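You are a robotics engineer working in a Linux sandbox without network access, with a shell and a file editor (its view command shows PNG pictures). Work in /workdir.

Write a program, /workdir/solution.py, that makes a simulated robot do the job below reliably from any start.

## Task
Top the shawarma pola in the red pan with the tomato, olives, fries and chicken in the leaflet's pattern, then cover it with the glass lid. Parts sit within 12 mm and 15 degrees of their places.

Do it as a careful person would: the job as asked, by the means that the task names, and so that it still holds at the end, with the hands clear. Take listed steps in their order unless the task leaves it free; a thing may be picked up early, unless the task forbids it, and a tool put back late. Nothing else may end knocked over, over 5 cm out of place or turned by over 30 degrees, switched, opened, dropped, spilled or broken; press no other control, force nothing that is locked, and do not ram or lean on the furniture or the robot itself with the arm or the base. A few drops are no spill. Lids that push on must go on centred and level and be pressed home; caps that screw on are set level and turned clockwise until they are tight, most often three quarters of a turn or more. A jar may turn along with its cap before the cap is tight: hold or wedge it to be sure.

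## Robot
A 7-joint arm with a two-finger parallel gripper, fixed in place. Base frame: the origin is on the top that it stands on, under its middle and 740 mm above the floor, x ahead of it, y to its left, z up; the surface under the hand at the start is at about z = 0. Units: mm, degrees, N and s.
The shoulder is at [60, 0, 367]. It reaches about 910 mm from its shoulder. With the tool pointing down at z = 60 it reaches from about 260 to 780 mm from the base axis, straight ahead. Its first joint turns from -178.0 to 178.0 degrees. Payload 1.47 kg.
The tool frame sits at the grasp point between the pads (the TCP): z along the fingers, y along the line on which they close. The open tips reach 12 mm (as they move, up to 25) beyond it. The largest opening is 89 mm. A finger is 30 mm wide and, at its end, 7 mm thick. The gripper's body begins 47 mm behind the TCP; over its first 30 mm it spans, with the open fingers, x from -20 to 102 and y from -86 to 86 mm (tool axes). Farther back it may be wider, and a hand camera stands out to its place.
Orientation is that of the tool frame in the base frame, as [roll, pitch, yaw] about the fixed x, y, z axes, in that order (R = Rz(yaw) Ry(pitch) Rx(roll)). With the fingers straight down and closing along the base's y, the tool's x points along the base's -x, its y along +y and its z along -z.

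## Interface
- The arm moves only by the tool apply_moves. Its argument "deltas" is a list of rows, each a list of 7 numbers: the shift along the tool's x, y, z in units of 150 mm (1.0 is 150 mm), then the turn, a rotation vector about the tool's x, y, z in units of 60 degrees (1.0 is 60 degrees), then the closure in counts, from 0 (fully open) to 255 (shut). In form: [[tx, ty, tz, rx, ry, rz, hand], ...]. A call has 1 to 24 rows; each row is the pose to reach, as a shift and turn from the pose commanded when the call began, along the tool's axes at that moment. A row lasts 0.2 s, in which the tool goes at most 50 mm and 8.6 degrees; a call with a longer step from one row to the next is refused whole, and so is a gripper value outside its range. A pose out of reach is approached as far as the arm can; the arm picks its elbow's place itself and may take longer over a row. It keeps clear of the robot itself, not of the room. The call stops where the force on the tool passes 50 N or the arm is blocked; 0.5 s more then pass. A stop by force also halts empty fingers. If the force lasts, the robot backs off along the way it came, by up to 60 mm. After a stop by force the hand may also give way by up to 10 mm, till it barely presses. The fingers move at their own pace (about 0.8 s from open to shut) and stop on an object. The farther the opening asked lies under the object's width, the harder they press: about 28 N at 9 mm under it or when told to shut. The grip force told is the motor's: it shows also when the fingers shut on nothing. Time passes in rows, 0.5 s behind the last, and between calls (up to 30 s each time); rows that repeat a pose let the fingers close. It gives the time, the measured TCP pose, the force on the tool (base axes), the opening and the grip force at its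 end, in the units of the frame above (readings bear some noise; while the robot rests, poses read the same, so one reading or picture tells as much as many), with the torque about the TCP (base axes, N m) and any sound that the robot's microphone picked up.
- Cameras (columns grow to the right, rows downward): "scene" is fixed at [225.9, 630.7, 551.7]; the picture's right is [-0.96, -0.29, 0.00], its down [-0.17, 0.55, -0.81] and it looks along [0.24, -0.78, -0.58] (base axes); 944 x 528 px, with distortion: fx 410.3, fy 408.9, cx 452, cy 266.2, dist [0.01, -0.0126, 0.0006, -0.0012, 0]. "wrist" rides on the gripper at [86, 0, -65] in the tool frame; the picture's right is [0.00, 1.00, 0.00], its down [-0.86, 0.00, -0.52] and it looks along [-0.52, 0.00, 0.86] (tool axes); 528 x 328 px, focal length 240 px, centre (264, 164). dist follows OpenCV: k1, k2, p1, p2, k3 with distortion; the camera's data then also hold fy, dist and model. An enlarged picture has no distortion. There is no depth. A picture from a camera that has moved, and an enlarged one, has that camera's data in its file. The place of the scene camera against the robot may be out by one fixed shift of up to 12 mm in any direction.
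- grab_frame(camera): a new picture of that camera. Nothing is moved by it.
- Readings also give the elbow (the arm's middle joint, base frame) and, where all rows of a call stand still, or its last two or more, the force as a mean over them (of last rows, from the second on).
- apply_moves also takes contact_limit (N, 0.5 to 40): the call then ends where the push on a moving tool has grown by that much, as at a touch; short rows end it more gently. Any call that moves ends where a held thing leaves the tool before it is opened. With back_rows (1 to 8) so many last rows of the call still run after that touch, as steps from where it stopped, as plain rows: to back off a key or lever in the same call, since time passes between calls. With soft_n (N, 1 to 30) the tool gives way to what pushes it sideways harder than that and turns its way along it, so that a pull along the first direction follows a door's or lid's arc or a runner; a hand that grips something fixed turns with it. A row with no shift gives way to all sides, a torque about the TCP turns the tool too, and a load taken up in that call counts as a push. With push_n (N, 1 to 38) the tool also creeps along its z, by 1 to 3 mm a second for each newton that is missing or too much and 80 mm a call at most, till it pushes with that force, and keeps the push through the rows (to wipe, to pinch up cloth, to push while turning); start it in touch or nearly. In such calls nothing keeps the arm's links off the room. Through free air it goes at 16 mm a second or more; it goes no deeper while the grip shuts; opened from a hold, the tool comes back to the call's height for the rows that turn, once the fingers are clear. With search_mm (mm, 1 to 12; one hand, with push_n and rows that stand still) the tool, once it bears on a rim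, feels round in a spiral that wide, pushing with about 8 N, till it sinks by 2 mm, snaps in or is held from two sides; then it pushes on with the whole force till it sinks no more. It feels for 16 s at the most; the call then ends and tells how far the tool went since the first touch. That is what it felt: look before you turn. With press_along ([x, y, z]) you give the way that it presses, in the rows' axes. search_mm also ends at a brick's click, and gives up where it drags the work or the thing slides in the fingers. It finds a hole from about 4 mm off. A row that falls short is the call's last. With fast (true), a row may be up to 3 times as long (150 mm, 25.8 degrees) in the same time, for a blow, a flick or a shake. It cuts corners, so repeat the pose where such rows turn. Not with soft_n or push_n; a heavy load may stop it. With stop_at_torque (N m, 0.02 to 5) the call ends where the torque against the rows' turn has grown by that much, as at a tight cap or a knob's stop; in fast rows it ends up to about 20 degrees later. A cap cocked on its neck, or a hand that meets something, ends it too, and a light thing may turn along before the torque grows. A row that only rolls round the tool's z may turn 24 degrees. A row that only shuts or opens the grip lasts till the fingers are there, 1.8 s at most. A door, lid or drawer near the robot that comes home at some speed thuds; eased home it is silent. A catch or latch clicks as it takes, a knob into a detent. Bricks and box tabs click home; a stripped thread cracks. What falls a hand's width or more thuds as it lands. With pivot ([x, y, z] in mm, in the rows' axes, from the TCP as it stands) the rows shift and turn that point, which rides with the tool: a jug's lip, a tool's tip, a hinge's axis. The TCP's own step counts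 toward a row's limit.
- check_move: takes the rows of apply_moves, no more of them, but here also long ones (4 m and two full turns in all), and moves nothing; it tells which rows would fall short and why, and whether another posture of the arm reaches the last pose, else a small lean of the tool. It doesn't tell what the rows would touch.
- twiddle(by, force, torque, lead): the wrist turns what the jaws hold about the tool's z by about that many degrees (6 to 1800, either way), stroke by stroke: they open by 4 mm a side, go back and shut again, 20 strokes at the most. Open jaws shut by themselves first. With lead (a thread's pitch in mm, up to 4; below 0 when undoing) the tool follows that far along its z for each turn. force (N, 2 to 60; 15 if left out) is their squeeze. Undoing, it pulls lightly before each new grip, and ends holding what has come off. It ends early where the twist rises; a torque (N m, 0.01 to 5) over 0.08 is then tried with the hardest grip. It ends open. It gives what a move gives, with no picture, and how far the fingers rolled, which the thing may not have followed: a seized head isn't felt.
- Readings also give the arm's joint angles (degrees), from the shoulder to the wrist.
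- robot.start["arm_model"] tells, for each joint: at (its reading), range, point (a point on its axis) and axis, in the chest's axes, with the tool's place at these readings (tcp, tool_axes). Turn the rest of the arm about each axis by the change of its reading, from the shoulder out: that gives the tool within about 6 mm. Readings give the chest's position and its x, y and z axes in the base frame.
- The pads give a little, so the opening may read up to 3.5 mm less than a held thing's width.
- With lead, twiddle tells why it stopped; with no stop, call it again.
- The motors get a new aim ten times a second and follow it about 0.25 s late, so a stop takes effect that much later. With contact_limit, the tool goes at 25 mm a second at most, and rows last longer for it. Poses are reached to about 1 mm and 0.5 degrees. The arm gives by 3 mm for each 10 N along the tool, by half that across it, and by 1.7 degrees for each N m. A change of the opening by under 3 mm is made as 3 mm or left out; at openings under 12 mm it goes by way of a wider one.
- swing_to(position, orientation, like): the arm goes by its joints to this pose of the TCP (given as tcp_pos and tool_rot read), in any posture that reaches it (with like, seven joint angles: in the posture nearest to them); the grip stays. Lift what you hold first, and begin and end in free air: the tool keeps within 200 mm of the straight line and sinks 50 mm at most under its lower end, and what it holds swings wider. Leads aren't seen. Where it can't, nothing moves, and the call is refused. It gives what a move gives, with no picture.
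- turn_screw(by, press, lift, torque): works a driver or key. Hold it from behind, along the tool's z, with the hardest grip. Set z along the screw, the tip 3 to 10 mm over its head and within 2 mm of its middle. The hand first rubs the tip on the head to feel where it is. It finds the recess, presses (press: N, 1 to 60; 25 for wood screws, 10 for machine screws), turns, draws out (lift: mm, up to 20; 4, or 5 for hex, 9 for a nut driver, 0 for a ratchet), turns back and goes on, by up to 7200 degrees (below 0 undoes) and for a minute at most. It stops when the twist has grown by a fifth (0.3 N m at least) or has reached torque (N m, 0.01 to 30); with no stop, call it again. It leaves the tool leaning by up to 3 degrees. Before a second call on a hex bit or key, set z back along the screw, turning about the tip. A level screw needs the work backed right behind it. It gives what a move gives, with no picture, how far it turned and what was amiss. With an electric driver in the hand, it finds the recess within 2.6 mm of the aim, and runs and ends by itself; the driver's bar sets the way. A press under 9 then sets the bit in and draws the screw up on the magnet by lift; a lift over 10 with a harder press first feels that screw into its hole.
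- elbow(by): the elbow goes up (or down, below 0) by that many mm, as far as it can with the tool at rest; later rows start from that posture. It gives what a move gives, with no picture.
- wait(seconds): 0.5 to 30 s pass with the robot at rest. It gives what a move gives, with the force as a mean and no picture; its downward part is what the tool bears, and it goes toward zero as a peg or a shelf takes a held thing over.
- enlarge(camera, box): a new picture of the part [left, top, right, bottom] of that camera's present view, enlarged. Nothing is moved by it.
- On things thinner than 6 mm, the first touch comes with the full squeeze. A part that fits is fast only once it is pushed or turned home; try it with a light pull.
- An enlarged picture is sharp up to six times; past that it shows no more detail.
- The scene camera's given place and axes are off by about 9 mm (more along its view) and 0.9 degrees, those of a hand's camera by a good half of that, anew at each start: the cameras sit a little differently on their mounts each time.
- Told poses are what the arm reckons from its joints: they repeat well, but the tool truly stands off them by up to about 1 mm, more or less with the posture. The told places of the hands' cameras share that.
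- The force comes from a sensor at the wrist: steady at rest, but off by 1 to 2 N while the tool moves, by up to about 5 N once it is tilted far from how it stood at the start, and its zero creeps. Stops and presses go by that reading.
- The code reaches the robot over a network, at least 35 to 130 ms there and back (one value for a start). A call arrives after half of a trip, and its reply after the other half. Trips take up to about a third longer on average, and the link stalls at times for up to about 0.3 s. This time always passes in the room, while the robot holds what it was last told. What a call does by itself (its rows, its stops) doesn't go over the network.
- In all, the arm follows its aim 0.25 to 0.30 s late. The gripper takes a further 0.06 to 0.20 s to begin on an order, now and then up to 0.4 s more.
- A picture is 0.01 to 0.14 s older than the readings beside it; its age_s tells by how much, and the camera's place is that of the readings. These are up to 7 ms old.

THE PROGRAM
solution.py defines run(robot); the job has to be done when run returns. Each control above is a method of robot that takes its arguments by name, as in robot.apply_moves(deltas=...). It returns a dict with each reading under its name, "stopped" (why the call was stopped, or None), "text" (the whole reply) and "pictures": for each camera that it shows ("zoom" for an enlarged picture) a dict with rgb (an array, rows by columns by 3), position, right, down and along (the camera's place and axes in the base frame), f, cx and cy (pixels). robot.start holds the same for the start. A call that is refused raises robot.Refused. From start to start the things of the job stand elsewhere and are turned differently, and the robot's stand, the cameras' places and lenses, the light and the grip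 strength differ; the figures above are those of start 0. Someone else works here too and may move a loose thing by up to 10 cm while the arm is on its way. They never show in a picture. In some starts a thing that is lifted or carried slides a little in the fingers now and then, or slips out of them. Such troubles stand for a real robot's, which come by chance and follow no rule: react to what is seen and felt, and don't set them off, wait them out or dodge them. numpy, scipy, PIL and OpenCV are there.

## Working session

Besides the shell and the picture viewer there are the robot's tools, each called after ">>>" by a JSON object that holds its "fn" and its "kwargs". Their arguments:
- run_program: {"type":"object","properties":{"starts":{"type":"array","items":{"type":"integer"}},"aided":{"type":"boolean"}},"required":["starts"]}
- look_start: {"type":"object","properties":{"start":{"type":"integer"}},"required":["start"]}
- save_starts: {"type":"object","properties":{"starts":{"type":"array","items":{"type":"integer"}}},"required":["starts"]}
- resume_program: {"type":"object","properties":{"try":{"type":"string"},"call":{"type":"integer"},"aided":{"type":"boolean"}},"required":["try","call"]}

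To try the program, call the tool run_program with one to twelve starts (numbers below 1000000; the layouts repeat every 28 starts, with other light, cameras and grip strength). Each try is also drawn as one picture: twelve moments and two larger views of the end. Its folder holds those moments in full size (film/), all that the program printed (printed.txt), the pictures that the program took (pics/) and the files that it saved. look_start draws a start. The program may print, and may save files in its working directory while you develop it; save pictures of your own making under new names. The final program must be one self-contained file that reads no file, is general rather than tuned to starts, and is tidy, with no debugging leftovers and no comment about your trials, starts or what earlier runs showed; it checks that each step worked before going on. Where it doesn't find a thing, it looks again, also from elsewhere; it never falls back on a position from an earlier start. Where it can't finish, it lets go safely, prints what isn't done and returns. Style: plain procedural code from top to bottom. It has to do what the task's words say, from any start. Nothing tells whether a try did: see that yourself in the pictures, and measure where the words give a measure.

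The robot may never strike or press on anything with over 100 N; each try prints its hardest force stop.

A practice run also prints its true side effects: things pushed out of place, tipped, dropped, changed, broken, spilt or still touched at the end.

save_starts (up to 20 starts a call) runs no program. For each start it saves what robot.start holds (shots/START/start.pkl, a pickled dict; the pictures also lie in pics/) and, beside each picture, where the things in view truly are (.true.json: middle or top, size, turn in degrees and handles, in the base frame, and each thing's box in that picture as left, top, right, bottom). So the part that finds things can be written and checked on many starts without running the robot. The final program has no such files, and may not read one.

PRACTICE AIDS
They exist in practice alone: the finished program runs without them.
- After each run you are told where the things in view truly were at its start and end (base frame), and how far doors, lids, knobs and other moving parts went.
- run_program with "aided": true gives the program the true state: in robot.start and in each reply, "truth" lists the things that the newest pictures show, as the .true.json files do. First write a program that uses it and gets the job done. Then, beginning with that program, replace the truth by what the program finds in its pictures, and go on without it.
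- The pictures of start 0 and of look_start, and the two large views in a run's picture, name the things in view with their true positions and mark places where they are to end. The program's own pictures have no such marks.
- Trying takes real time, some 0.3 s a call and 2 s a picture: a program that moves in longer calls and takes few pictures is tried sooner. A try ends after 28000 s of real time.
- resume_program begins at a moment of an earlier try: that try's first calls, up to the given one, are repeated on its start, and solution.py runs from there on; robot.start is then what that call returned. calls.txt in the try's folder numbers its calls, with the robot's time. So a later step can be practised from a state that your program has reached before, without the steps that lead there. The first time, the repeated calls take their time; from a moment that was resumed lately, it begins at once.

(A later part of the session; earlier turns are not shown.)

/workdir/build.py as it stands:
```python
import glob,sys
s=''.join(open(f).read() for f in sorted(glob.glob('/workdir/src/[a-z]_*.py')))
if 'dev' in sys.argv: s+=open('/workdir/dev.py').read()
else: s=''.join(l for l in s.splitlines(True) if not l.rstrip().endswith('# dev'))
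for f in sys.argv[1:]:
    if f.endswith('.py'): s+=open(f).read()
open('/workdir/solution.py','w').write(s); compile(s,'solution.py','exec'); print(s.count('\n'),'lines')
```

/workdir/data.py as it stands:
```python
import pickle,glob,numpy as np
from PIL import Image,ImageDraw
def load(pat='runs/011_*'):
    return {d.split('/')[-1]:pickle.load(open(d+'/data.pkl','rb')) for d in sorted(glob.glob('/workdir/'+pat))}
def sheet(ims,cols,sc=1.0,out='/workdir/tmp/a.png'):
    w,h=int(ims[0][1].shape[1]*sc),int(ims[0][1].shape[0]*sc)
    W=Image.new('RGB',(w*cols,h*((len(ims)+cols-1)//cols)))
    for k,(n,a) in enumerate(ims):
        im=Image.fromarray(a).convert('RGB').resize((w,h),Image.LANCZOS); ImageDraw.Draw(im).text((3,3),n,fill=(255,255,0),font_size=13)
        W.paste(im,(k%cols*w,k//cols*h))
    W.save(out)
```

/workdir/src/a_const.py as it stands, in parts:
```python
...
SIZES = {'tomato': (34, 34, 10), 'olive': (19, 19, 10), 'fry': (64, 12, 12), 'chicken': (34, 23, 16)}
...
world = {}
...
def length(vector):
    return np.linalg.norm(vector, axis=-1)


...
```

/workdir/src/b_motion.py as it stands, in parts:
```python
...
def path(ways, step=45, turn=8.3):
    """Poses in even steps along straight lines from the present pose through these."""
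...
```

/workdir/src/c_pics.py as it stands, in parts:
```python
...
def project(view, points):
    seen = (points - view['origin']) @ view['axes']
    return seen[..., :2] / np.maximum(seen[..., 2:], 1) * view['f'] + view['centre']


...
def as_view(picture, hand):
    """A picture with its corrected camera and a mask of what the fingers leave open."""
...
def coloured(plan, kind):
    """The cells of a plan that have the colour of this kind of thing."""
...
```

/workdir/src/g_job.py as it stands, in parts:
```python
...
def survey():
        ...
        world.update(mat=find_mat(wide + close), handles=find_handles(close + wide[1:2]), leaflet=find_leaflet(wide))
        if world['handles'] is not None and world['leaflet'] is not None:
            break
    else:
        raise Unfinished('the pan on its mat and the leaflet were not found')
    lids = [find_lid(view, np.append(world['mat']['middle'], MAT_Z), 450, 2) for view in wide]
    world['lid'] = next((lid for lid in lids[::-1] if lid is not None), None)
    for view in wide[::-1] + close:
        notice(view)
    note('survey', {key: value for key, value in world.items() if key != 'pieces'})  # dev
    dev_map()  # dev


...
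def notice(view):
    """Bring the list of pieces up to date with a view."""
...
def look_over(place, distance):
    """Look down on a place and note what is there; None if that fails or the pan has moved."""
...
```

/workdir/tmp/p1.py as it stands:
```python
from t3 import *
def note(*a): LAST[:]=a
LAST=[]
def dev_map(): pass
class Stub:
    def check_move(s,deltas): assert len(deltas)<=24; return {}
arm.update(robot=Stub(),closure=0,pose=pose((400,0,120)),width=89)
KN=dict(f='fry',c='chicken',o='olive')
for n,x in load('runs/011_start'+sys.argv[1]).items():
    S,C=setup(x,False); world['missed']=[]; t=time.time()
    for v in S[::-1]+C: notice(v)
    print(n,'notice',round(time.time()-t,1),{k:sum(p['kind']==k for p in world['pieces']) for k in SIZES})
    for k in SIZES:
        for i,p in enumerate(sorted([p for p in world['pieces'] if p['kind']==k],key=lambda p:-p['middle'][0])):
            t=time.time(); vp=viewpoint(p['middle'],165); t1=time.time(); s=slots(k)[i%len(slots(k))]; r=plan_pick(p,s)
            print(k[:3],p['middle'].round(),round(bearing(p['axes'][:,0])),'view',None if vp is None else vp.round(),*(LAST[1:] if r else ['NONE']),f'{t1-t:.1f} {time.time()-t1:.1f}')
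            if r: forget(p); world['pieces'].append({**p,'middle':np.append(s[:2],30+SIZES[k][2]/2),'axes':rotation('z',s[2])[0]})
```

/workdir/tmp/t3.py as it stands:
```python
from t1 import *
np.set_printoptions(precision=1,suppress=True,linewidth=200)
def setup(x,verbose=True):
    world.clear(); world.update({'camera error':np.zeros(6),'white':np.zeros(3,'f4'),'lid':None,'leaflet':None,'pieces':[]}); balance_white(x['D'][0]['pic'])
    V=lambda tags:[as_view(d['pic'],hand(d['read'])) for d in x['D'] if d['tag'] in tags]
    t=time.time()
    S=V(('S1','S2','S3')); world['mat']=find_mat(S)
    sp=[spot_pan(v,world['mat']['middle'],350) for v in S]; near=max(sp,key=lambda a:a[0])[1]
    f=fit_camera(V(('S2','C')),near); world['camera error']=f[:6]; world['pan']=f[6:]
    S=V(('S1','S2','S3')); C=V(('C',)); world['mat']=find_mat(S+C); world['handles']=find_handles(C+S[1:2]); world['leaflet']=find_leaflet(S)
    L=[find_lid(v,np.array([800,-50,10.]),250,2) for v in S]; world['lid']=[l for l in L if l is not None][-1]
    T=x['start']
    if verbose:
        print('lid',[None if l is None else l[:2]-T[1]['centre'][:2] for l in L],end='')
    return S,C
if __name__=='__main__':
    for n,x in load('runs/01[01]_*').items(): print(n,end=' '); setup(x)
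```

```bash
cd /workdir/tmp && sed -i 's/^LAST=\[\]/LAST=[]; import builtins; builtins.note=note/' p1.py && python3 p1.py 4; cat > p2.py <<'E'
from t3 import *
KN=dict(f='fry',c='chicken',o='olive')
for n,x in load('runs/011_start'+sys.argv[1]).items():
    S,C=setup(x,False); print(n)
    for v in S[::-1]+C:
        notice(v); print('  ',[sum(p['kind']==k for p in world['pieces']) for k in SIZES],end='')
    print(); print([(t['name'][:3],t['centre'][:2]) for t in x['start'][2:] if not any(length(p['middle'][:2]-t['centre'][:2])<10 for p in world['pieces'])])
E
python3 p2.py '*'
```

```text
011_start4 notice 2.6 {'tomato': 1, 'olive': 4, 'fry': 5, 'chicken': 6}
tom [741. 106.  15.] 0 view [692. 106. 111.   0.   0.   0.] 0.3 grasp [741.2 105.9  34.8   0.    0.    0. ] 45 drop [552.2 -45.2  55.5  -0.5   0.    0. ] 0.0 0.3
oli [402. -15.  20.] 0 view [353. -15. 115.   0.   0.   0.] 106.3 grasp [396.   -2.4  42.7 -90.   14.  -50. ] 25 drop [542.4   8.7  59.9  34.8 -16.4 -11.4] 0.0 0.8
oli [391. 138.  10.] 120 view [342. 138. 108.   0.   0.   0.] 136.0 grasp [380.1 136.5  35.4  45.   38.2  18.4] 25 drop [520.7 -47.1  62.1   1.9 -20.2   6.3] 0.0 2.2
oli [336.  87.  20.] 150 view [286.  87. 115.   0.   0.   0.] 63.7 grasp [333.2  76.7  41.4  60.   18.9  46.8] 30 drop [535.6 -75.6  59.2  55.1  -8.6 -12.3] 0.0 3.6
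oli [261.  84.  20.] 150 view [236. 127. 115. -60.   0.   0.] 70.7 grasp [ 268.8   91.5   41.4 -120.   -31.1  -39.8] 30 drop [ 570.  -102.5   59.2 -116.1    6.6   13.5] 0.0 3.3
fry [330. -41.  16.] 48 view [281. -41. 112.   0.   0.   0.] 7.7 grasp [333.8 -37.5  36.4  48.    0.    0. ] 23 drop [552.8  27.8  57.1  89.5   0.    0. ] 0.0 0.1
fry [ 327. -139.   16.] 0 view [ 277. -139.  112.    0.    0.    0.] 3.6 grasp [ 321.6 -138.7   36.4    0.     0.     0. ] 23 drop [489.3  -8.1  57.1 -30.5   0.    0. ] 0.0 0.2
fry [ 288. -364.    6.] 174 view [ 214. -364.  108.    0.   15.    0.] 45.2 grasp [ 261.4 -361.2   30.9   -6.    29.8   -3.1] 23 drop [473.8 -89.5  71.3  29.5  17.4   9.8] 0.0 0.5
fry [220. -94.  16.] 0 view [ 220. -144.  112.   90.    0.    0.] 7.0 grasp [224.7 -94.1  36.4   0.    0.    0. ] 23 drop [ 551.5 -118.1   57.1  -90.5    0.    -0. ] 0.0 0.6
fry [ 218. -137.   16.] 6 view [ 194. -180.  112.   60.    0.    0.] 4.3 grasp [ 223.4 -136.6   36.4    6.     0.     0. ] 23 drop [615.1 -82.2  57.1 -30.5   0.    0. ] 0.0 0.2
chi [392. -75.  18.] 0 view [342. -75. 114.   0.   0.   0.] 12.0 grasp [392.  -75.2  35.9   0.    0.    0. ] 34 drop [509.9  29.5  58.4  29.5  -3.4   6.1] 0.0 1.1
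chi [380.  33.  18.] 15 view [331.  33. 114.   0.   0.   0.] 15.7 grasp [380.2  32.8  35.9  15.    0.    0. ] 34 drop [466.4 -44.4  58.4  89.5  -7.    0.1] 0.0 1.7
chi [271. -43.  18.] 165 view [246. -86. 114.  60.   0.   0.] 11.6 grasp [271.3 -43.2  35.9 -15.    0.    0. ] 34 drop [ 508.6 -119.1   58.4  -30.5   -3.6   -6. ] 0.0 1.8
chi [270.  12.  18.] 0 view [270. -38. 114.  90.   0.   0.] 12.1 grasp [270.1  12.2  35.9   0.    0.    0. ] 34 drop [ 594.4 -119.8   58.4   29.5    3.4   -6.1] 0.0 2.0
chi [220.   3.  18.] 150 view [256. -61. 108. 120.  -7.  13.] 19.6 grasp [221.    4.9  38.7 -30.   -3.5  -6.1] 34 drop [637.6 -45.9  59.4  89.5   7.   -0.1] 0.0 1.8
chi [196. -41.  18.] 0 view [ 232.   22.  108. -120.   -7.  -13.] 17.6 grasp [194.3 -41.3  38.2   0.  -10.    0. ] 34 drop [594.3  29.3  60.7 -29.9  -5.2  11.1] 0.0 1.1
011_start0
   [0, 0, 0, 0]   [1, 1, 0, 1]   [1, 4, 6, 4]   [1, 4, 6, 4]   [1, 4, 6, 4]   [1, 5, 6, 4]
[('chi', [271.0, 157.0])]
011_start13
   [0, 0, 0, 0]   [1, 0, 0, 1]   [1, 4, 6, 6]   [1, 4, 6, 6]   [1, 4, 6, 6]   [1, 4, 6, 6]
[]
011_start18
   [0, 0, 0, 0]   [1, 0, 0, 0]   [1, 4, 5, 4]   [1, 4, 5, 4]   [1, 4, 5, 4]   [1, 4, 6, 4]
[('chi', [243.0, 159.0])]
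011_start19
   [0, 0, 0, 0]   [1, 0, 0, 1]   [1, 5, 6, 5]   [1, 5, 6, 5]   [1, 5, 6, 5]   [1, 5, 6, 5]
[('oli', [389.0, 135.0])]
011_start2
   [0, 0, 0, 0]   [0, 0, 0, 1]   [0, 5, 4, 6]   [1, 5, 4, 6]   [1, 5, 4, 6]   [1, 5, 5, 6]
[('fre', [223.0, -230.0])]
011_start21
   [0, 0, 0, 0]   [1, 0, 0, 2]   [1, 4, 6, 6]   [1, 4, 6, 5]   [1, 4, 6, 5]   [1, 4, 6, 5]
[]
011_start23
   [0, 0, 0, 0]   [1, 0, 0, 1]   [1, 4, 6, 6]   [1, 4, 6, 6]   [1, 4, 6, 6]   [1, 4, 6, 6]
[]
011_start27
   [1, 0, 0, 0]   [1, 0, 0, 1]   [1, 6, 6, 6]   [1, 6, 6, 6]   [1, 6, 6, 6]   [1, 6, 6, 6]
[]
011_start4
   [0, 0, 0, 0]   [1, 0, 0, 2]   [1, 4, 5, 6]   [1, 4, 5, 6]   [1, 4, 5, 6]   [1, 4, 5, 6]
[('fre', [223.0, -180.0])]
011_start9
   [0, 0, 0, 0]   [1, 1, 0, 0]   [1, 2, 5, 6]   [1, 2, 5, 6]   [1, 2, 5, 6]   [1, 3, 5, 6]
[('fre', [192.0, -294.0]), ('oli', [281.0, 139.0])]
```

```bash
cd /workdir && python3 - <<'E'
p='src/g_job.py'; s=open(p).read()
s=s.replace('''        notice(view)
    note('survey',''','''        notice(view)
    look_over(np.array([240, world['mat']['middle'][1]]), 270)
    note('survey',''')
open(p,'w').write(s)
E
python3 build.py dev
```

```text
1244 lines
```

>>> {"fn": "run_program", "kwargs": {"starts": [1,19,4], "aided": true}}

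```text
start 1: the program ran to its end; ended at 1777 s after 1477 calls; force stops 0; side effects: top tomato broken; picture: runs/017_start1/film.png
truly, at the start (base frame, mm): red nonstick pan middle [553.0, -45.0, 38.0], turned -180.0 degrees; glass lid middle [843.0, -65.0, 40.0], turned 180.0 degrees; french fry middle [357.0, -207.0, 16.0], turned -152.0 degrees; chicken piece middle [393.0, -73.0, 18.0], turned 14.0 degrees; olive ring middle [349.0, -41.0, 15.0], turned 1.0 degrees; french fry middle [223.0, -180.0, 16.0], turned -175.0 degrees; chicken piece middle [288.0, -27.0, 18.0], turned -5.0 degrees; olive ring middle [397.0, 22.0, 15.0], turned -58.0 degrees; french fry middle [328.0, -138.0, 16.0], turned -179.0 degrees; chicken piece middle [214.0, -42.0, 18.0], turned 62.0 degrees; olive ring middle [273.0, 73.0, 15.0], turned 169.0 degrees; french fry middle [223.0, -138.0, 16.0], turned -177.0 degrees; chicken piece middle [394.0, -30.0, 18.0], turned -172.0 degrees; olive ring middle [264.0, 116.0, 15.0], turned -60.0 degrees; french fry middle [328.0, -96.0, 16.0], turned -176.0 degrees; chicken piece middle [322.0, 60.0, 18.0], turned -110.0 degrees
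truly, at the end (base frame, mm): red nonstick pan middle [553.0, -45.0, 38.0], turned -180.0 degrees; glass lid middle [843.0, -65.0, 40.0], turned 180.0 degrees; french fry middle [555.0, 22.0, 36.0], turned -90.0 degrees; chicken piece middle [337.0, -96.0, 18.0], turned 0.0 degrees; olive ring middle [602.0, -46.0, 45.0], turned -1.0 degrees; french fry middle [492.0, -80.0, 36.0], turned -150.0 degrees; chicken piece middle [288.0, -27.0, 18.0], turned -5.0 degrees; olive ring middle [602.0, -46.0, 35.0], turned -58.0 degrees; french fry middle [612.0, -79.0, 36.0], turned 149.0 degrees; chicken piece middle [214.0, -42.0, 18.0], turned 62.0 degrees; olive ring middle [524.0, -2.0, 35.0], turned -173.0 degrees; french fry middle [497.0, -11.0, 36.0], turned 149.0 degrees; chicken piece middle [278.0, -155.0, 18.0], turned 180.0 degrees; olive ring middle [570.0, -81.0, 35.0], turned -60.0 degrees; french fry middle [616.0, -11.0, 36.0], turned 30.0 degrees; chicken piece middle [322.0, 60.0, 18.0], turned -110.0 degrees
                        ~~~~~~^^^^^^^
  File "solution.py", line 229, in travel
    return follow(path(route(arm['pose'], end)))
  File "solution.py", line 177, in follow
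    reply = arm['robot'].apply_moves(deltas=rows(part), **options)
  File "solution.py", line 1234, in call
    reply = getattr(s.r, name)(**kw); DEV['n'] = DEV.get('n', 0) + 1
           ~~~~~~~~~~~~^^
Refused: row 1 steps farther than a row can; nothing moved

start 19: the program ran to its end; ended at 2172 s after 1623 calls; force stops 0; side effects: top tomato broken; pressed on wallx- with the arm or base; picture: runs/017_start19/film.png
truly, at the start (base frame, mm): red nonstick pan middle [553.0, -45.0, 38.0], turned -180.0 degrees; glass lid middle [897.0, -28.0, 40.0], turned 164.0 degrees; french fry middle [314.0, -377.0, 6.0], turned -72.0 degrees; chicken piece middle [320.0, 136.0, 14.0], turned -98.0 degrees; olive ring middle [402.0, 95.0, 15.0], turned 25.0 degrees; french fry middle [223.0, -180.0, 16.0], turned -175.0 degrees; chicken piece middle [273.0, -43.0, 18.0], turned 165.0 degrees; olive ring middle [389.0, 135.0, 9.0], turned 69.0 degrees; french fry middle [328.0, -138.0, 16.0], turned -179.0 degrees; chicken piece middle [228.0, -46.0, 18.0], turned 82.0 degrees; olive ring middle [333.0, 70.0, 15.0], turned 121.0 degrees; french fry middle [223.0, -138.0, 16.0], turned -177.0 degrees; chicken piece middle [377.0, 16.0, 18.0], turned -115.0 degrees; olive ring middle [244.0, 18.0, 15.0], turned -179.0 degrees; french fry middle [328.0, -96.0, 16.0], turned -176.0 degrees; chicken piece middle [293.0, 3.0, 18.0], turned 23.0 degrees
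truly, at the end (base frame, mm): red nonstick pan middle [553.0, -45.0, 38.0], turned -180.0 degrees; glass lid middle [551.0, -45.0, 89.0], turned 164.0 degrees; french fry middle [491.0, -79.0, 36.0], turned 30.0 degrees; chicken piece middle [507.0, -121.0, 38.0], turned 151.0 degrees; olive ring middle [579.0, -87.0, 35.0], turned 23.0 degrees; french fry middle [493.0, -11.0, 36.0], turned 150.0 degrees; chicken piece middle [596.0, 31.0, 38.0], turned 150.0 degrees; olive ring middle [564.0, -86.0, 39.0], turned 86.0 degrees; french fry middle [610.0, -78.0, 36.0], turned 150.0 degrees; chicken piece middle [507.0, 32.0, 38.0], turned -150.0 degrees; olive ring middle [599.0, -46.0, 35.0], turned 165.0 degrees; french fry middle [552.0, -114.0, 36.0], turned 90.0 degrees; chicken piece middle [640.0, -47.0, 38.0], turned -90.0 degrees; olive ring middle [279.0, -153.0, 15.0], turned 105.0 degrees; french fry middle [610.0, -12.0, 36.0], turned -150.0 degrees; chicken piece middle [597.0, -121.0, 38.0], turned 30.0 degrees
laid {'tomato': 0, 'olive': 1, 'fry': 6, 'chicken': 6} t 2147.0

start 4: the program ran to its end; ended at 2530 s after 1677 calls; force stops 0; side effects: top tomato broken; picture: runs/017_start4/film.png
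truly, at the start (base frame, mm): red nonstick pan middle [553.0, -45.0, 38.0], turned -180.0 degrees; glass lid middle [898.0, -85.0, 40.0], turned -4.0 degrees; french fry middle [294.0, -362.0, 6.0], turned 172.0 degrees; chicken piece middle [393.0, -75.0, 18.0], turned -1.0 degrees; olive ring middle [389.0, 139.0, 9.0], turned -178.0 degrees; french fry middle [223.0, -180.0, 16.0], turned -175.0 degrees; chicken piece middle [273.0, -43.0, 18.0], turned 165.0 degrees; olive ring middle [402.0, -14.0, 15.0], turned 64.0 degrees; french fry middle [328.0, -138.0, 16.0], turned -179.0 degrees; chicken piece middle [198.0, -43.0, 18.0], turned 176.0 degrees; olive ring middle [334.0, 89.0, 15.0], turned -10.0 degrees; french fry middle [223.0, -138.0, 16.0], turned -177.0 degrees; chicken piece middle [379.0, 30.0, 18.0], turned -168.0 degrees; olive ring middle [263.0, 82.0, 15.0], turned 0.0 degrees; french fry middle [332.0, -41.0, 16.0], turned 48.0 degrees; chicken piece middle [273.0, 11.0, 18.0], turned -178.0 degrees
truly, at the end (base frame, mm): red nonstick pan middle [553.0, -45.0, 38.0], turned 180.0 degrees; glass lid middle [552.0, -46.0, 89.0], turned -4.0 degrees; french fry middle [492.0, -82.0, 36.0], turned -150.0 degrees; chicken piece middle [642.0, -41.0, 38.0], turned -90.0 degrees; olive ring middle [520.0, -91.0, 35.0], turned 143.0 degrees; french fry middle [495.0, -12.0, 36.0], turned 150.0 degrees; chicken piece middle [596.0, 31.0, 38.0], turned 149.0 degrees; olive ring middle [605.0, -50.0, 35.0], turned 103.0 degrees; french fry middle [612.0, -12.0, 36.0], turned -151.0 degrees; chicken piece middle [466.0, -46.0, 38.0], turned 90.0 degrees; olive ring middle [573.0, -90.0, 35.0], turned -53.0 degrees; french fry middle [551.0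, -116.0, 36.0], turned -86.0 degrees; chicken piece middle [599.0, -122.0, 38.0], turned -150.0 degrees; olive ring middle [600.0, 1.0, 35.0], turned -27.0 degrees; french fry middle [612.0, -78.0, 36.0], turned -31.0 degrees; chicken piece middle [510.0, -123.0, 38.0], turned 149.0 degrees
laid {'tomato': 0, 'olive': 1, 'fry': 6, 'chicken': 6} t 2501.8
```

```bash
cd /workdir && head -60 runs/017_start1/log.txt | cut -c1-260; tail -1 runs/017_start*/log.txt
```

```text
   5.8 c3   view 0 [340.2 -89.5 299.6   0.3  -0.1   0.2] 
   7.7 c5   view 1 [600.  -61.  340.9  -0.2  24.9   0. ] 
   9.2 c7   view 2 [740.8 -30.  280.   -0.2  38.1  -0. ] 
  13.3 c9   view 3 [553.1 -60.1 198.   80.3   0.9   4.7] 
  16.3 c11   view 4 [531.8 -49.3 181.5  -0.3   9.9  -0.1] 
  19.2 c13   view 5 [558.3 -69.4 257.9 -80.1   0.9  -5. ] 
  25.7 c16   view 6 [ 278.2   20.6  199.5 -119.8   -7.4  -12.6] 
  25.7 c16 survey {'camera error': array([-5.2,  0.9, -3.3, -0.8, -0. , -0.1]), 'white': array([4.7, 4.7, 4.7], dtype=float32), 'leaflet': array([[ 543.1, -296.5],
       [ 737.4, -303.3]]), 'lid': array([845.8, -63. ,  10. ]), 'missed': [], 'mat': {'middle': array([553.8, -45. ]), 'yaw': 90.0, 'half': array([171. , 432.2]), 'top': 10, 'rounding': 0}, 'pan': array([554.4, -44.3]), 'handles': np.float64(89.5)}
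  25.7 c16 map tom[738, 112, 15]0.79 fry[225, -180, 16]0.82 fry[225, -137, 16]0.79 fry[225, -97, 16]0.81 oli[401, 24, 20]0.47 fry[359, -206, 16]0.75 oli[215, 67, 20]0.54 oli[275, 71, 20]0.53 oli[213, 106, 20]0.47 oli[266, 114, 20]0.51 fry[328, -139, 16]0.75 fr
  30.4 c19   view 7 [738.2 161.7 113.1 -90.    0.1  -0.1] 
  30.4 c20   view 8 [738.2 161.7 113.1 -90.    0.1  -0.1] zoom
  30.4 c20 examine tomato [736.3 110.2  15. ] 0.0 share 0.91
  35.9 c23   view 9 [681.6 106.9 107.4  30.1   7.3 -13. ] 
  35.9 c24   view 10 [681.6 106.9 107.4  30.1   7.3 -13. ] zoom
  35.9 c24  two views [736.8 111.4   9.7] 0.0 tilt 5.0 [0.1 0.  1. ] share 0.95
  35.9 c24 misfit tomato 0 19.98
  35.9 c25 plan 38.3 grasp [736.8 111.4  34.8  15.    0.    0. ] 45 drop [554.4 -44.3  62.3  14.5   0.    0. ]
  45.2 c28 gripped 17.8
  46.7 c29 MISSED
  49.2 c33   view 11 [687.7 110.4 111.5  -0.4  -0.1  -0.4] 
  51.3 c36   view 12 [529.8 -45.6 242.5   0.3   0.3   0.2] 
  51.3 c36 pan check 83 0.65
  54.3 c39   view 13 [ 275.5 -173.5  225.3   -0.2   -0.2    0.1] 
  58.0 c42   view 14 [275.1  85.6 224.5   0.3   0.1  -0.3] 
  63.0 c45   view 15 [ 200.1 -121.5  209.7   89.9   -0.1   15.3] 
  67.1 c48   view 16 [ 553.8 -292.1  209.6   89.9   -0.3   15.1] 
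  67.1 c48 pan check 0 None
  70.6 c51   view 17 [554.5 102.  223.9  90.    0.1  -0.1] 
  73.0 c54   view 18 [744.4  60.  224.2  89.9  -0.1   0. ] 
  76.1 c56   move None to [ 732.2 -195.4  224.    60.     0.     0. ] off [ 0.9  2.5  0.5 -0.1  0.2 -0.1] F [-0.1, 0.0, 0.0] J [-4.6, 58.6, -25.8, 48.4, 22.4, 76.6, -84.1]
  76.1 c57   view 19 [ 733.1 -192.9  224.5   59.9    0.2   -0.1] 
  81.0 c59   move None to [ 217.8 -365.4  214.    60.     0.     0. ] off [-0.1 -2.2 -1.8  0.  -0.   0.1] F [-0.2, 0.1, -0.1] J [8.3, -10.6, -75.1, 140.5, -14.9, 43.3, -115.5]
  81.0 c60   view 20 [ 217.7 -367.6  212.2   60.    -0.     0.1] 
  85.1 c63   view 21 [531.5 -83.7 157.7  60.    0.    0.2] 
  85.1 c63 pan check 62 0.62
  88.4 c66   view 22 [ 279.  -212.3  136.2   60.2    0.    -0.1] 
  91.3 c69   view 23 [277.6  47.6 135.1  60.2   0.1  -0.3] 
  94.5 c72   view 24 [ 199.4 -117.1  120.6   89.6    0.1   15.1] 
  98.6 c75   view 25 [ 555.3 -288.3  120.6   90.     0.1   15.1] 
  98.6 c75 pan check 0 None
 101.6 c77   move None to [554.4  81.5 136.2  90.    0.    0. ] off [-1.5  1.2 -0.2 -0.  -0.2 -0.2] F [0.0, 0.4, -0.1] J [149.3, -30.3, -138.6, 120.0, -31.0, 40.8, -58.9]
 101.6 c78   view 26 [552.9  82.7 136.1  90.   -0.2  -0.2] 
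 103.8 c81   view 27 [744.7  41.8 136.1  90.2   0.2   0.1] 
 106.3 c84   view 28 [ 722.4 -213.   136.3   60.1    0.     0.2] 
 110.4 c86   move None to [ 207.9 -382.5  126.2   60.     0.     0. ] off [-0.9  0.9  1.5 -0.2 -0.1 -0. ] F [-0.2, 0.2, 0.3] J [71.2, -14.5, -142.1, 141.2, -19.0, 28.6, -114.8]
 110.4 c87   view 29 [ 207.  -381.6  127.8   59.8   -0.1   -0. ] 
 114.2 c90   view 30 [375.  -12.9 110.7  60.1  -0.   -0.1] 
 114.2 c90 pan check 21 0.78
 114.2 c91   view 31 [375.  -12.9 110.7  60.1  -0.   -0.1] zoom
 114.2 c91 examine olive [398.3  23.6  15. ] 0.0 share 0.65
 114.2 c91    truth err [1.3 1.6 0. ] yaw -58.0 err 58.0 tilt 0
 114.2 c91 misfit olive 4 18.09
 114.2 c92 plan 2.6 grasp [398.3  23.6  36.2   0.    0.    0. ] 30 drop [604.4 -44.7  56.9  -0.5   0.    0. ]
 122.4 c95 gripped 17.5
 125.6 c99   view 32 [604.5 -44.8 107.4  -0.4  -0.1   0. ] 
 125.6 c99 pan check 51 0.27
 128.7 c100 lowered -0.3 17.5
 133.0 c105   view 33 [555.7 -45.7 132.4   0.2   0.1   0. ] 
 133.0 c105 pan check 66 0.21tail: option used in invalid context -- 1
```

View /workdir/runs/017_start4/film.png

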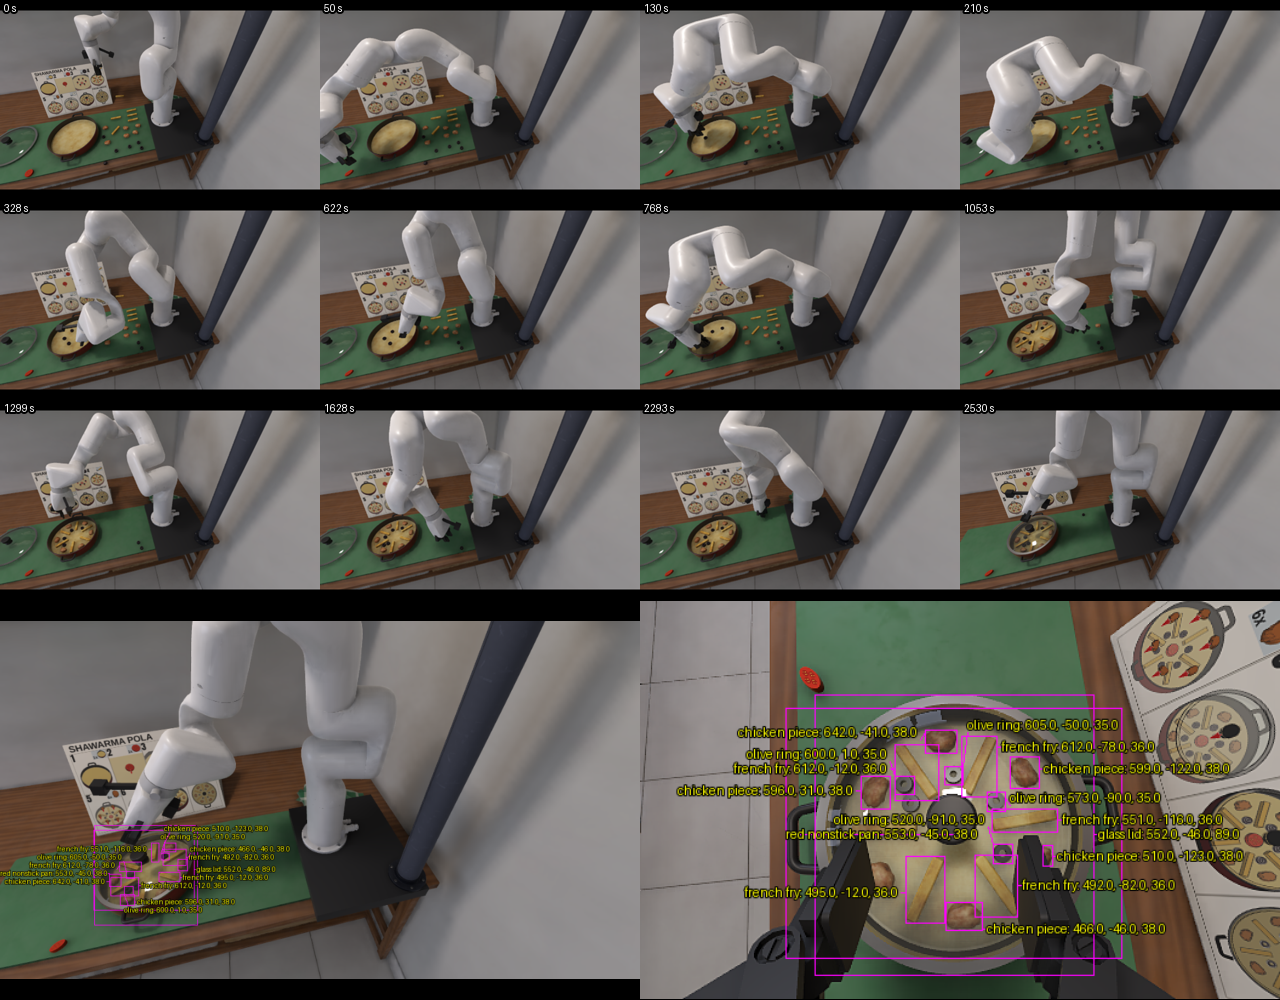

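```bash
cd /workdir
cat > tmp/dv.py <<'E'
import sys; sys.path.insert(0,'/workdir'); sys.path.insert(0,'/workdir/tmp')
from data import *
import pickle,glob,time
def note(*a): pass
exec(''.join(open(f).read() for f in sorted(glob.glob('/workdir/src/[a-z]_*.py'))))
np.set_printoptions(precision=1,suppress=True,linewidth=200)
def devrun(name): return pickle.load(open(f'/workdir/runs/{name}/dev.pkl','rb'))
def getview(D,i,keep=False):
    v=D['views'][i]
    if not keep: world.clear(); world.update(pickle.loads(pickle.dumps(v['world'])))
    return as_view({**v['pic'],'rgb':cv2.imdecode(v['pic']['rgb'],1)},v['hand'])
COL=dict(mat=(0,120,0),pola=(0,200,255),paper=(200,200,200),fry=(255,255,0),chicken=(255,120,0),olive=(80,80,255),tomato=(255,0,0))
def paint(plan,kinds=COL):
    a=(plan['rgb']*.35).astype(np.uint8); a[~plan['seen']]=0
    for k in kinds: a[coloured(plan,k)]=COL[k]
    return a
if __name__=='__main__':
    ims=[]
    for a in sys.argv[3:]:
        n,ii=a.split(':'); D=devrun(n)
        ims+=[(f'{n[4:]} {i}',getview(D,int(i))['picture']['rgb']) for i in ii.split(',')]
    sheet(ims,int(sys.argv[1]),float(sys.argv[2]))
E
python3 tmp/dv.py 3 0.9 017_start1:0,1,8,10,11,33,34,35,36; for s in 1 4 19; do tail -n1 runs/017_start$s/log.txt; done; sed -n 60,85p runs/017_start1/log.txt | cut -c1-200; grep -B8 Traceback runs/017_start1/log.txt | cut -c1-300
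```

```text
1776.6 c1476 real 7510.97 cpu 239.33
2529.5 c1677 real 11213.14 cpu 774.27
2171.5 c1623 real 8725.71 cpu 618.77
 133.0 c105 pan check 66 0.21
 133.0 c106   view 34 [555.7 -45.7 132.4   0.2   0.1   0. ] zoom
 133.0 c106 examine olive [605.2 -44.6  35. ] 0.0 share 0.59
 137.5 c109   view 35 [ 608.1   11.5  127.7 -120.1   12.8   -7.4] 
 137.5 c110   view 36 [ 608.1   11.5  127.7 -120.1   12.8   -7.4] zoom
 137.5 c110  two views [595.6 -68.1  38.4] -125.2 tilt 57.42 [-0.8  0.3  0.5] share 0.02
 137.5 c110    truth err [ -7.4 -22.1   3.4] yaw -58.0 err -67.2 tilt 0
 140.6 c113   view 37 [ 376.4    6.8  111.5 -119.9    0.3   -0.1] 
 140.6 c114   view 38 [ 376.4    6.8  111.5 -119.9    0.3   -0.1] zoom
 140.6 c114 examine olive [349.4 -42.8  15. ] 0.0 share 0.64
 140.6 c114    truth err [ 0.4 -1.8  0. ] yaw 1.0 err -1.0 tilt 0
 140.6 c114 misfit olive 4 21.26
 140.6 c115 plan 4.6 grasp [349.4 -42.8  36.2 -15.    0.    0. ] 30 drop [604.4 -44.7  56.9 -15.5   0.    0. ]
 150.4 c118 gripped 17.1
 154.4 c122   view 39 [604.9 -44.6 107.8 -15.4  -0.1   0.1] 
 154.4 c122 pan check 50 0.33
 157.2 c123   move stopped in row 5: the force on the tool changed by as much as was asked; the commanded pose now lies on the row's line, as far along as the tool got to [604.4 -44.7  56.9 -15.5   0.
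 157.2 c123 lowered 8.9 17.1
 158.4 c124   move None to [605.3 -45.3  65.8 -15.9   0.1   0.1] off [-1.7  0.1 -0.2  0.1 -0.1  0. ] F [-0.1, -0.1, 0.4] J [33.4, 49.4, -41.4, 106.7, 47.7, 42.9, -19.4]
 161.1 c128   view 40 [553.8 -43.9 131.8   0.2   0.1  -0.1] 
 161.1 c128 pan check 65 0.35
 161.1 c129   view 41 [553.8 -43.9 131.8   0.2   0.1  -0.1] zoom
 161.1 c129 examine olive [603.4 -45.3  35. ] 0.0 share 0.75
 161.1 c129    truth err [  0.4   0.7 -10. ] yaw -1.0 err 1.0 tilt 0
 161.1 c129 misfit olive 4 0.1
 164.4 c132   view 42 [ 487.2 -307.5  107.9    0.1    0.    -0.2] 
1749.3 c1468 misfit olive 2 1.62
1749.3 c1469 plan 184.0 grasp [ 525.7  -93.7   60.8 -140.3   -8.9   10.8] 30 drop [521.8 -86.7  62.3 -31.4  37.8 -14.9]
1767.9 c1471   move stopped in row 4: the force on the tool changed by as much as was asked; the commanded pose now lies on the row's line, as far along as the tool got to [ 525.7  -93.7   60.8 -140.3   -8.9   10.8] off [ 1.7 -2.4 10.4  0.1 -0.  -0. ] F [-1.8, 0.2, 0.2] J [137.9, -76.7, -121.3, 70.0
1767.9 c1471 MISSED
1769.9 c1472   move None to [ 530.5  -99.8  108.  -140.2   -9.    10.8] off [ 0.3  1.  -1.6  0.  -0.1  0.1] F [-1.1, -0.1, -1.7] J [137.2, -74.4, -118.7, 69.5, 129.6, -75.9, -25.7]
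1771.9 c1475   view 375 [ 609.9   44.6  132.2 -120.1   -0.2    0.1] 
1771.9 c1475 pan check 57 3.01
1776.6 c1476   move None to [564.2 -34.7 184.6  40.    0.7   4. ] off [-0.5  2.1 -1.5 -3.6  0.3 -0.2] F [-1.3, 0.3, -1.5] J [137.0, -87.7, -82.5, 83.4, 93.8, -94.5, -175.5]
1776.6 c1476 Traceback (most recent call last):
```

View /workdir/tmp/a.png

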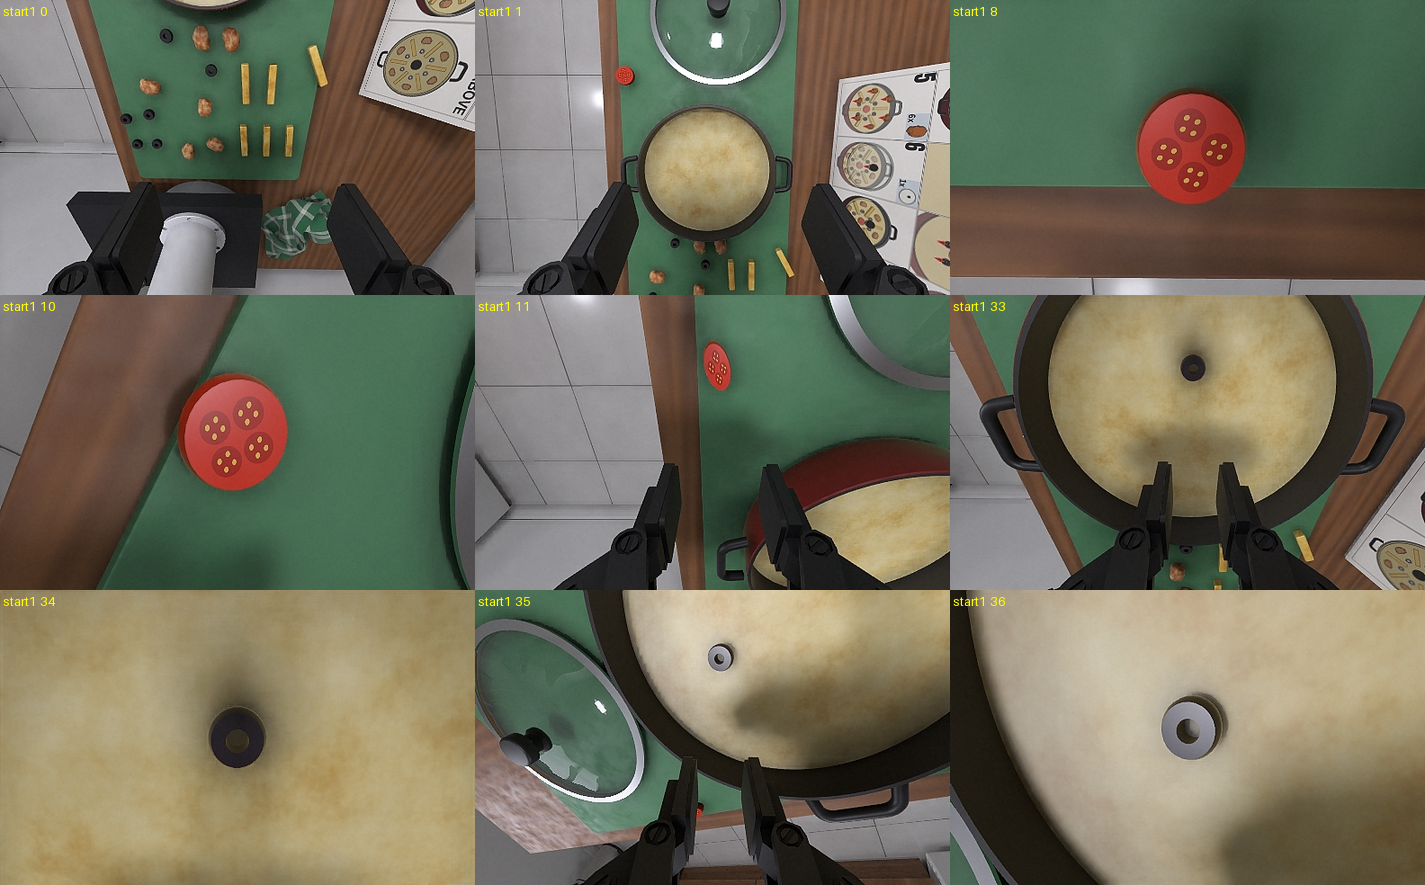

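```bash
cd /workdir/tmp && cat > tom.py <<'E'
from dv import *
for n in ('017_start1','017_start19','017_start4'):
    D=devrun(n); V=[getview(D,i) for i in (8,10)]
    c=[p for p in world['pieces'] if p['kind']=='tomato'][0]['middle']
    E=[]
    for v in V:
        rgb=v['picture']['rgb'].astype(float); m=ndimage.binary_fill_holes((rgb[...,0]>2.0*rgb[...,1])&(rgb[...,0]>90)); l=ndimage.label(m)[0]; m=l==np.bincount(l.ravel())[1:].argmax()+1
        top=ndimage.binary_fill_holes(m&(rgb[...,0]>0.85*np.median(rgb[m][:,0]))); top=ndimage.binary_opening(top,iterations=3)
        e=np.argwhere(top&~ndimage.binary_erosion(top))[:,::-1].astype(float); E.append(e)
    def f(g):
        R=Rotation.from_rotvec([g[4],g[5],0]).as_matrix(); out=[]
        for v,e in zip(V,E):
            rays=np.column_stack([(e-v['centre'])/v['f'],np.ones(len(e))])@v['axes'].T
            t=((g[:3]-v['origin'])@R[:,2])/(rays@R[:,2]); out.append(length(v['origin']+rays*t[:,None]-g[:3])-g[3])
        return np.concatenate(out)
    r=least_squares(f,[*c[:2],18,17,0,0],loss='soft_l1',f_scale=.2); print(n,r.x[:4],np.degrees(r.x[4:]),np.abs(r.fun).mean().round(2))
E
python3 tom.py; cat > ol.py <<'E'
from dv import *
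import random; random.seed(1)
out=[]
for n in ('017_start1','017_start19','017_start4'):
    D=devrun(n)
    for i,v in enumerate(D['views']):
        if v['pic']['f']<300: continue
        V=getview(D,i)
        for t in v['truth']:
            if 'olive' in t['name'] and length(project(V,np.array(t['centre']))-[264,164])<70: out.append((n,i,t)); break
print(len(out)); pickle.dump(out,open('olz.pkl','wb'))
ims=[]; Ds={}
for n,i,t in out[::max(1,len(out)//72)][:72]:
    D=Ds.setdefault(n,None) or devrun(n); Ds[n]=D
    ims.append((f"{n[9:]} {i} t{t['tilt']}",getview(D,i)['picture']['rgb'][64:264,164:364]))
sheet(ims,12,.62)
E
python3 ol.py
```

```text
017_start1 [736.7 111.2  13.4  17. ] [-0.1  0.1] 0.49
017_start19 [686.9  67.6  63.5  11.1] [ 8.7 -4.2] 0.98
017_start4 [740.5 103.2  16.3  16.7] [-0.2  0.3] 0.73
210
```

View /workdir/tmp/a.png

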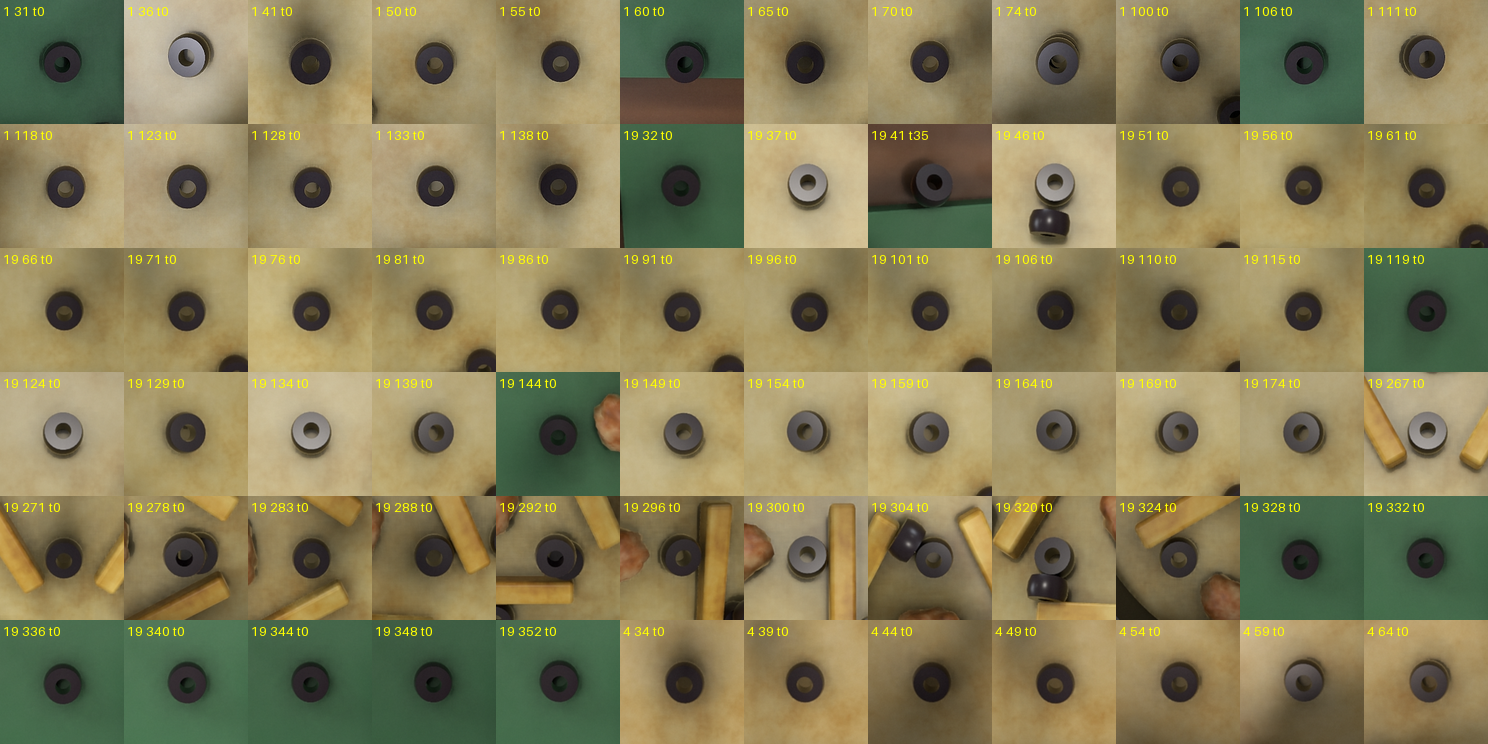

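```bash
cd /workdir/tmp && cat > tom2.py <<'E'
from dv import *
ims=[]
for n,x in load('runs/011_*').items():
    for d in x['D']:
        if d['tag']=='tomatoZ': ims.append((n,d['pic']['rgb'][14:314,114:414]))
for n in ('017_start1','017_start19','017_start4'):
    D=devrun(n)
    for i in (8,10): ims.append((f'{n} {i}',getview(D,i)['picture']['rgb'][14:314,114:414]))
sheet(ims,6,.8)
E
python3 tom2.py; grep -n -m12 -E "tomato|two views|gripped" ../runs/017_start19/log.txt | cut -c1-170;  grep -n -m5 -E "tomato|two views|gripped" ../runs/017_start4/log.txt | cut -c1-170
```

```text
15:  29.4 c20 examine tomato [692.1  79.   15. ] 0.0 share 0.88
16:  29.4 c20 misfit tomato 0 15.6
18:  37.6 c24 gripped 20.0
23:  41.5 c30 examine tomato [692.3  78.7  15. ] 0.0 share 0.31
26:  45.9 c34  two views [692.9  79.8  16. ] -128.6 tilt 63.22 [-0.7  0.5  0.5] share 0.73
27:  45.9 c34 misfit tomato 0 15.69
29:  57.7 c38 gripped 22.1
64: 133.9 c104 gripped 17.7
75: 146.0 c119  two views [579.  -89.2  41.6] 96.7 tilt 78.42 [1.  0.1 0.2] share 0.3
82: 153.3 c127  two views [390.4 136.    8.2] 114.6 tilt 40.66 [0.6 0.1 0.8] share 0.8
86: 166.3 c131 gripped 17.9
97: 179.6 c146  two views [583.2 -89.2  39.4] -10.3 tilt 63.83 [-0.2 -0.9  0.4] share 0.64
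13:  30.6 c20 examine tomato [739.1 103.3  15. ] 0.0 share 0.89
16:  36.0 c24  two views [739.7 102.9  16.4] -36.0 tilt 31.7 [-0.4 -0.3  0.9] share 0.73
17:  36.0 c24 misfit tomato 0 19.96
19:  45.7 c28 gripped 16.4
59: 121.4 c95 gripped 17.6
```

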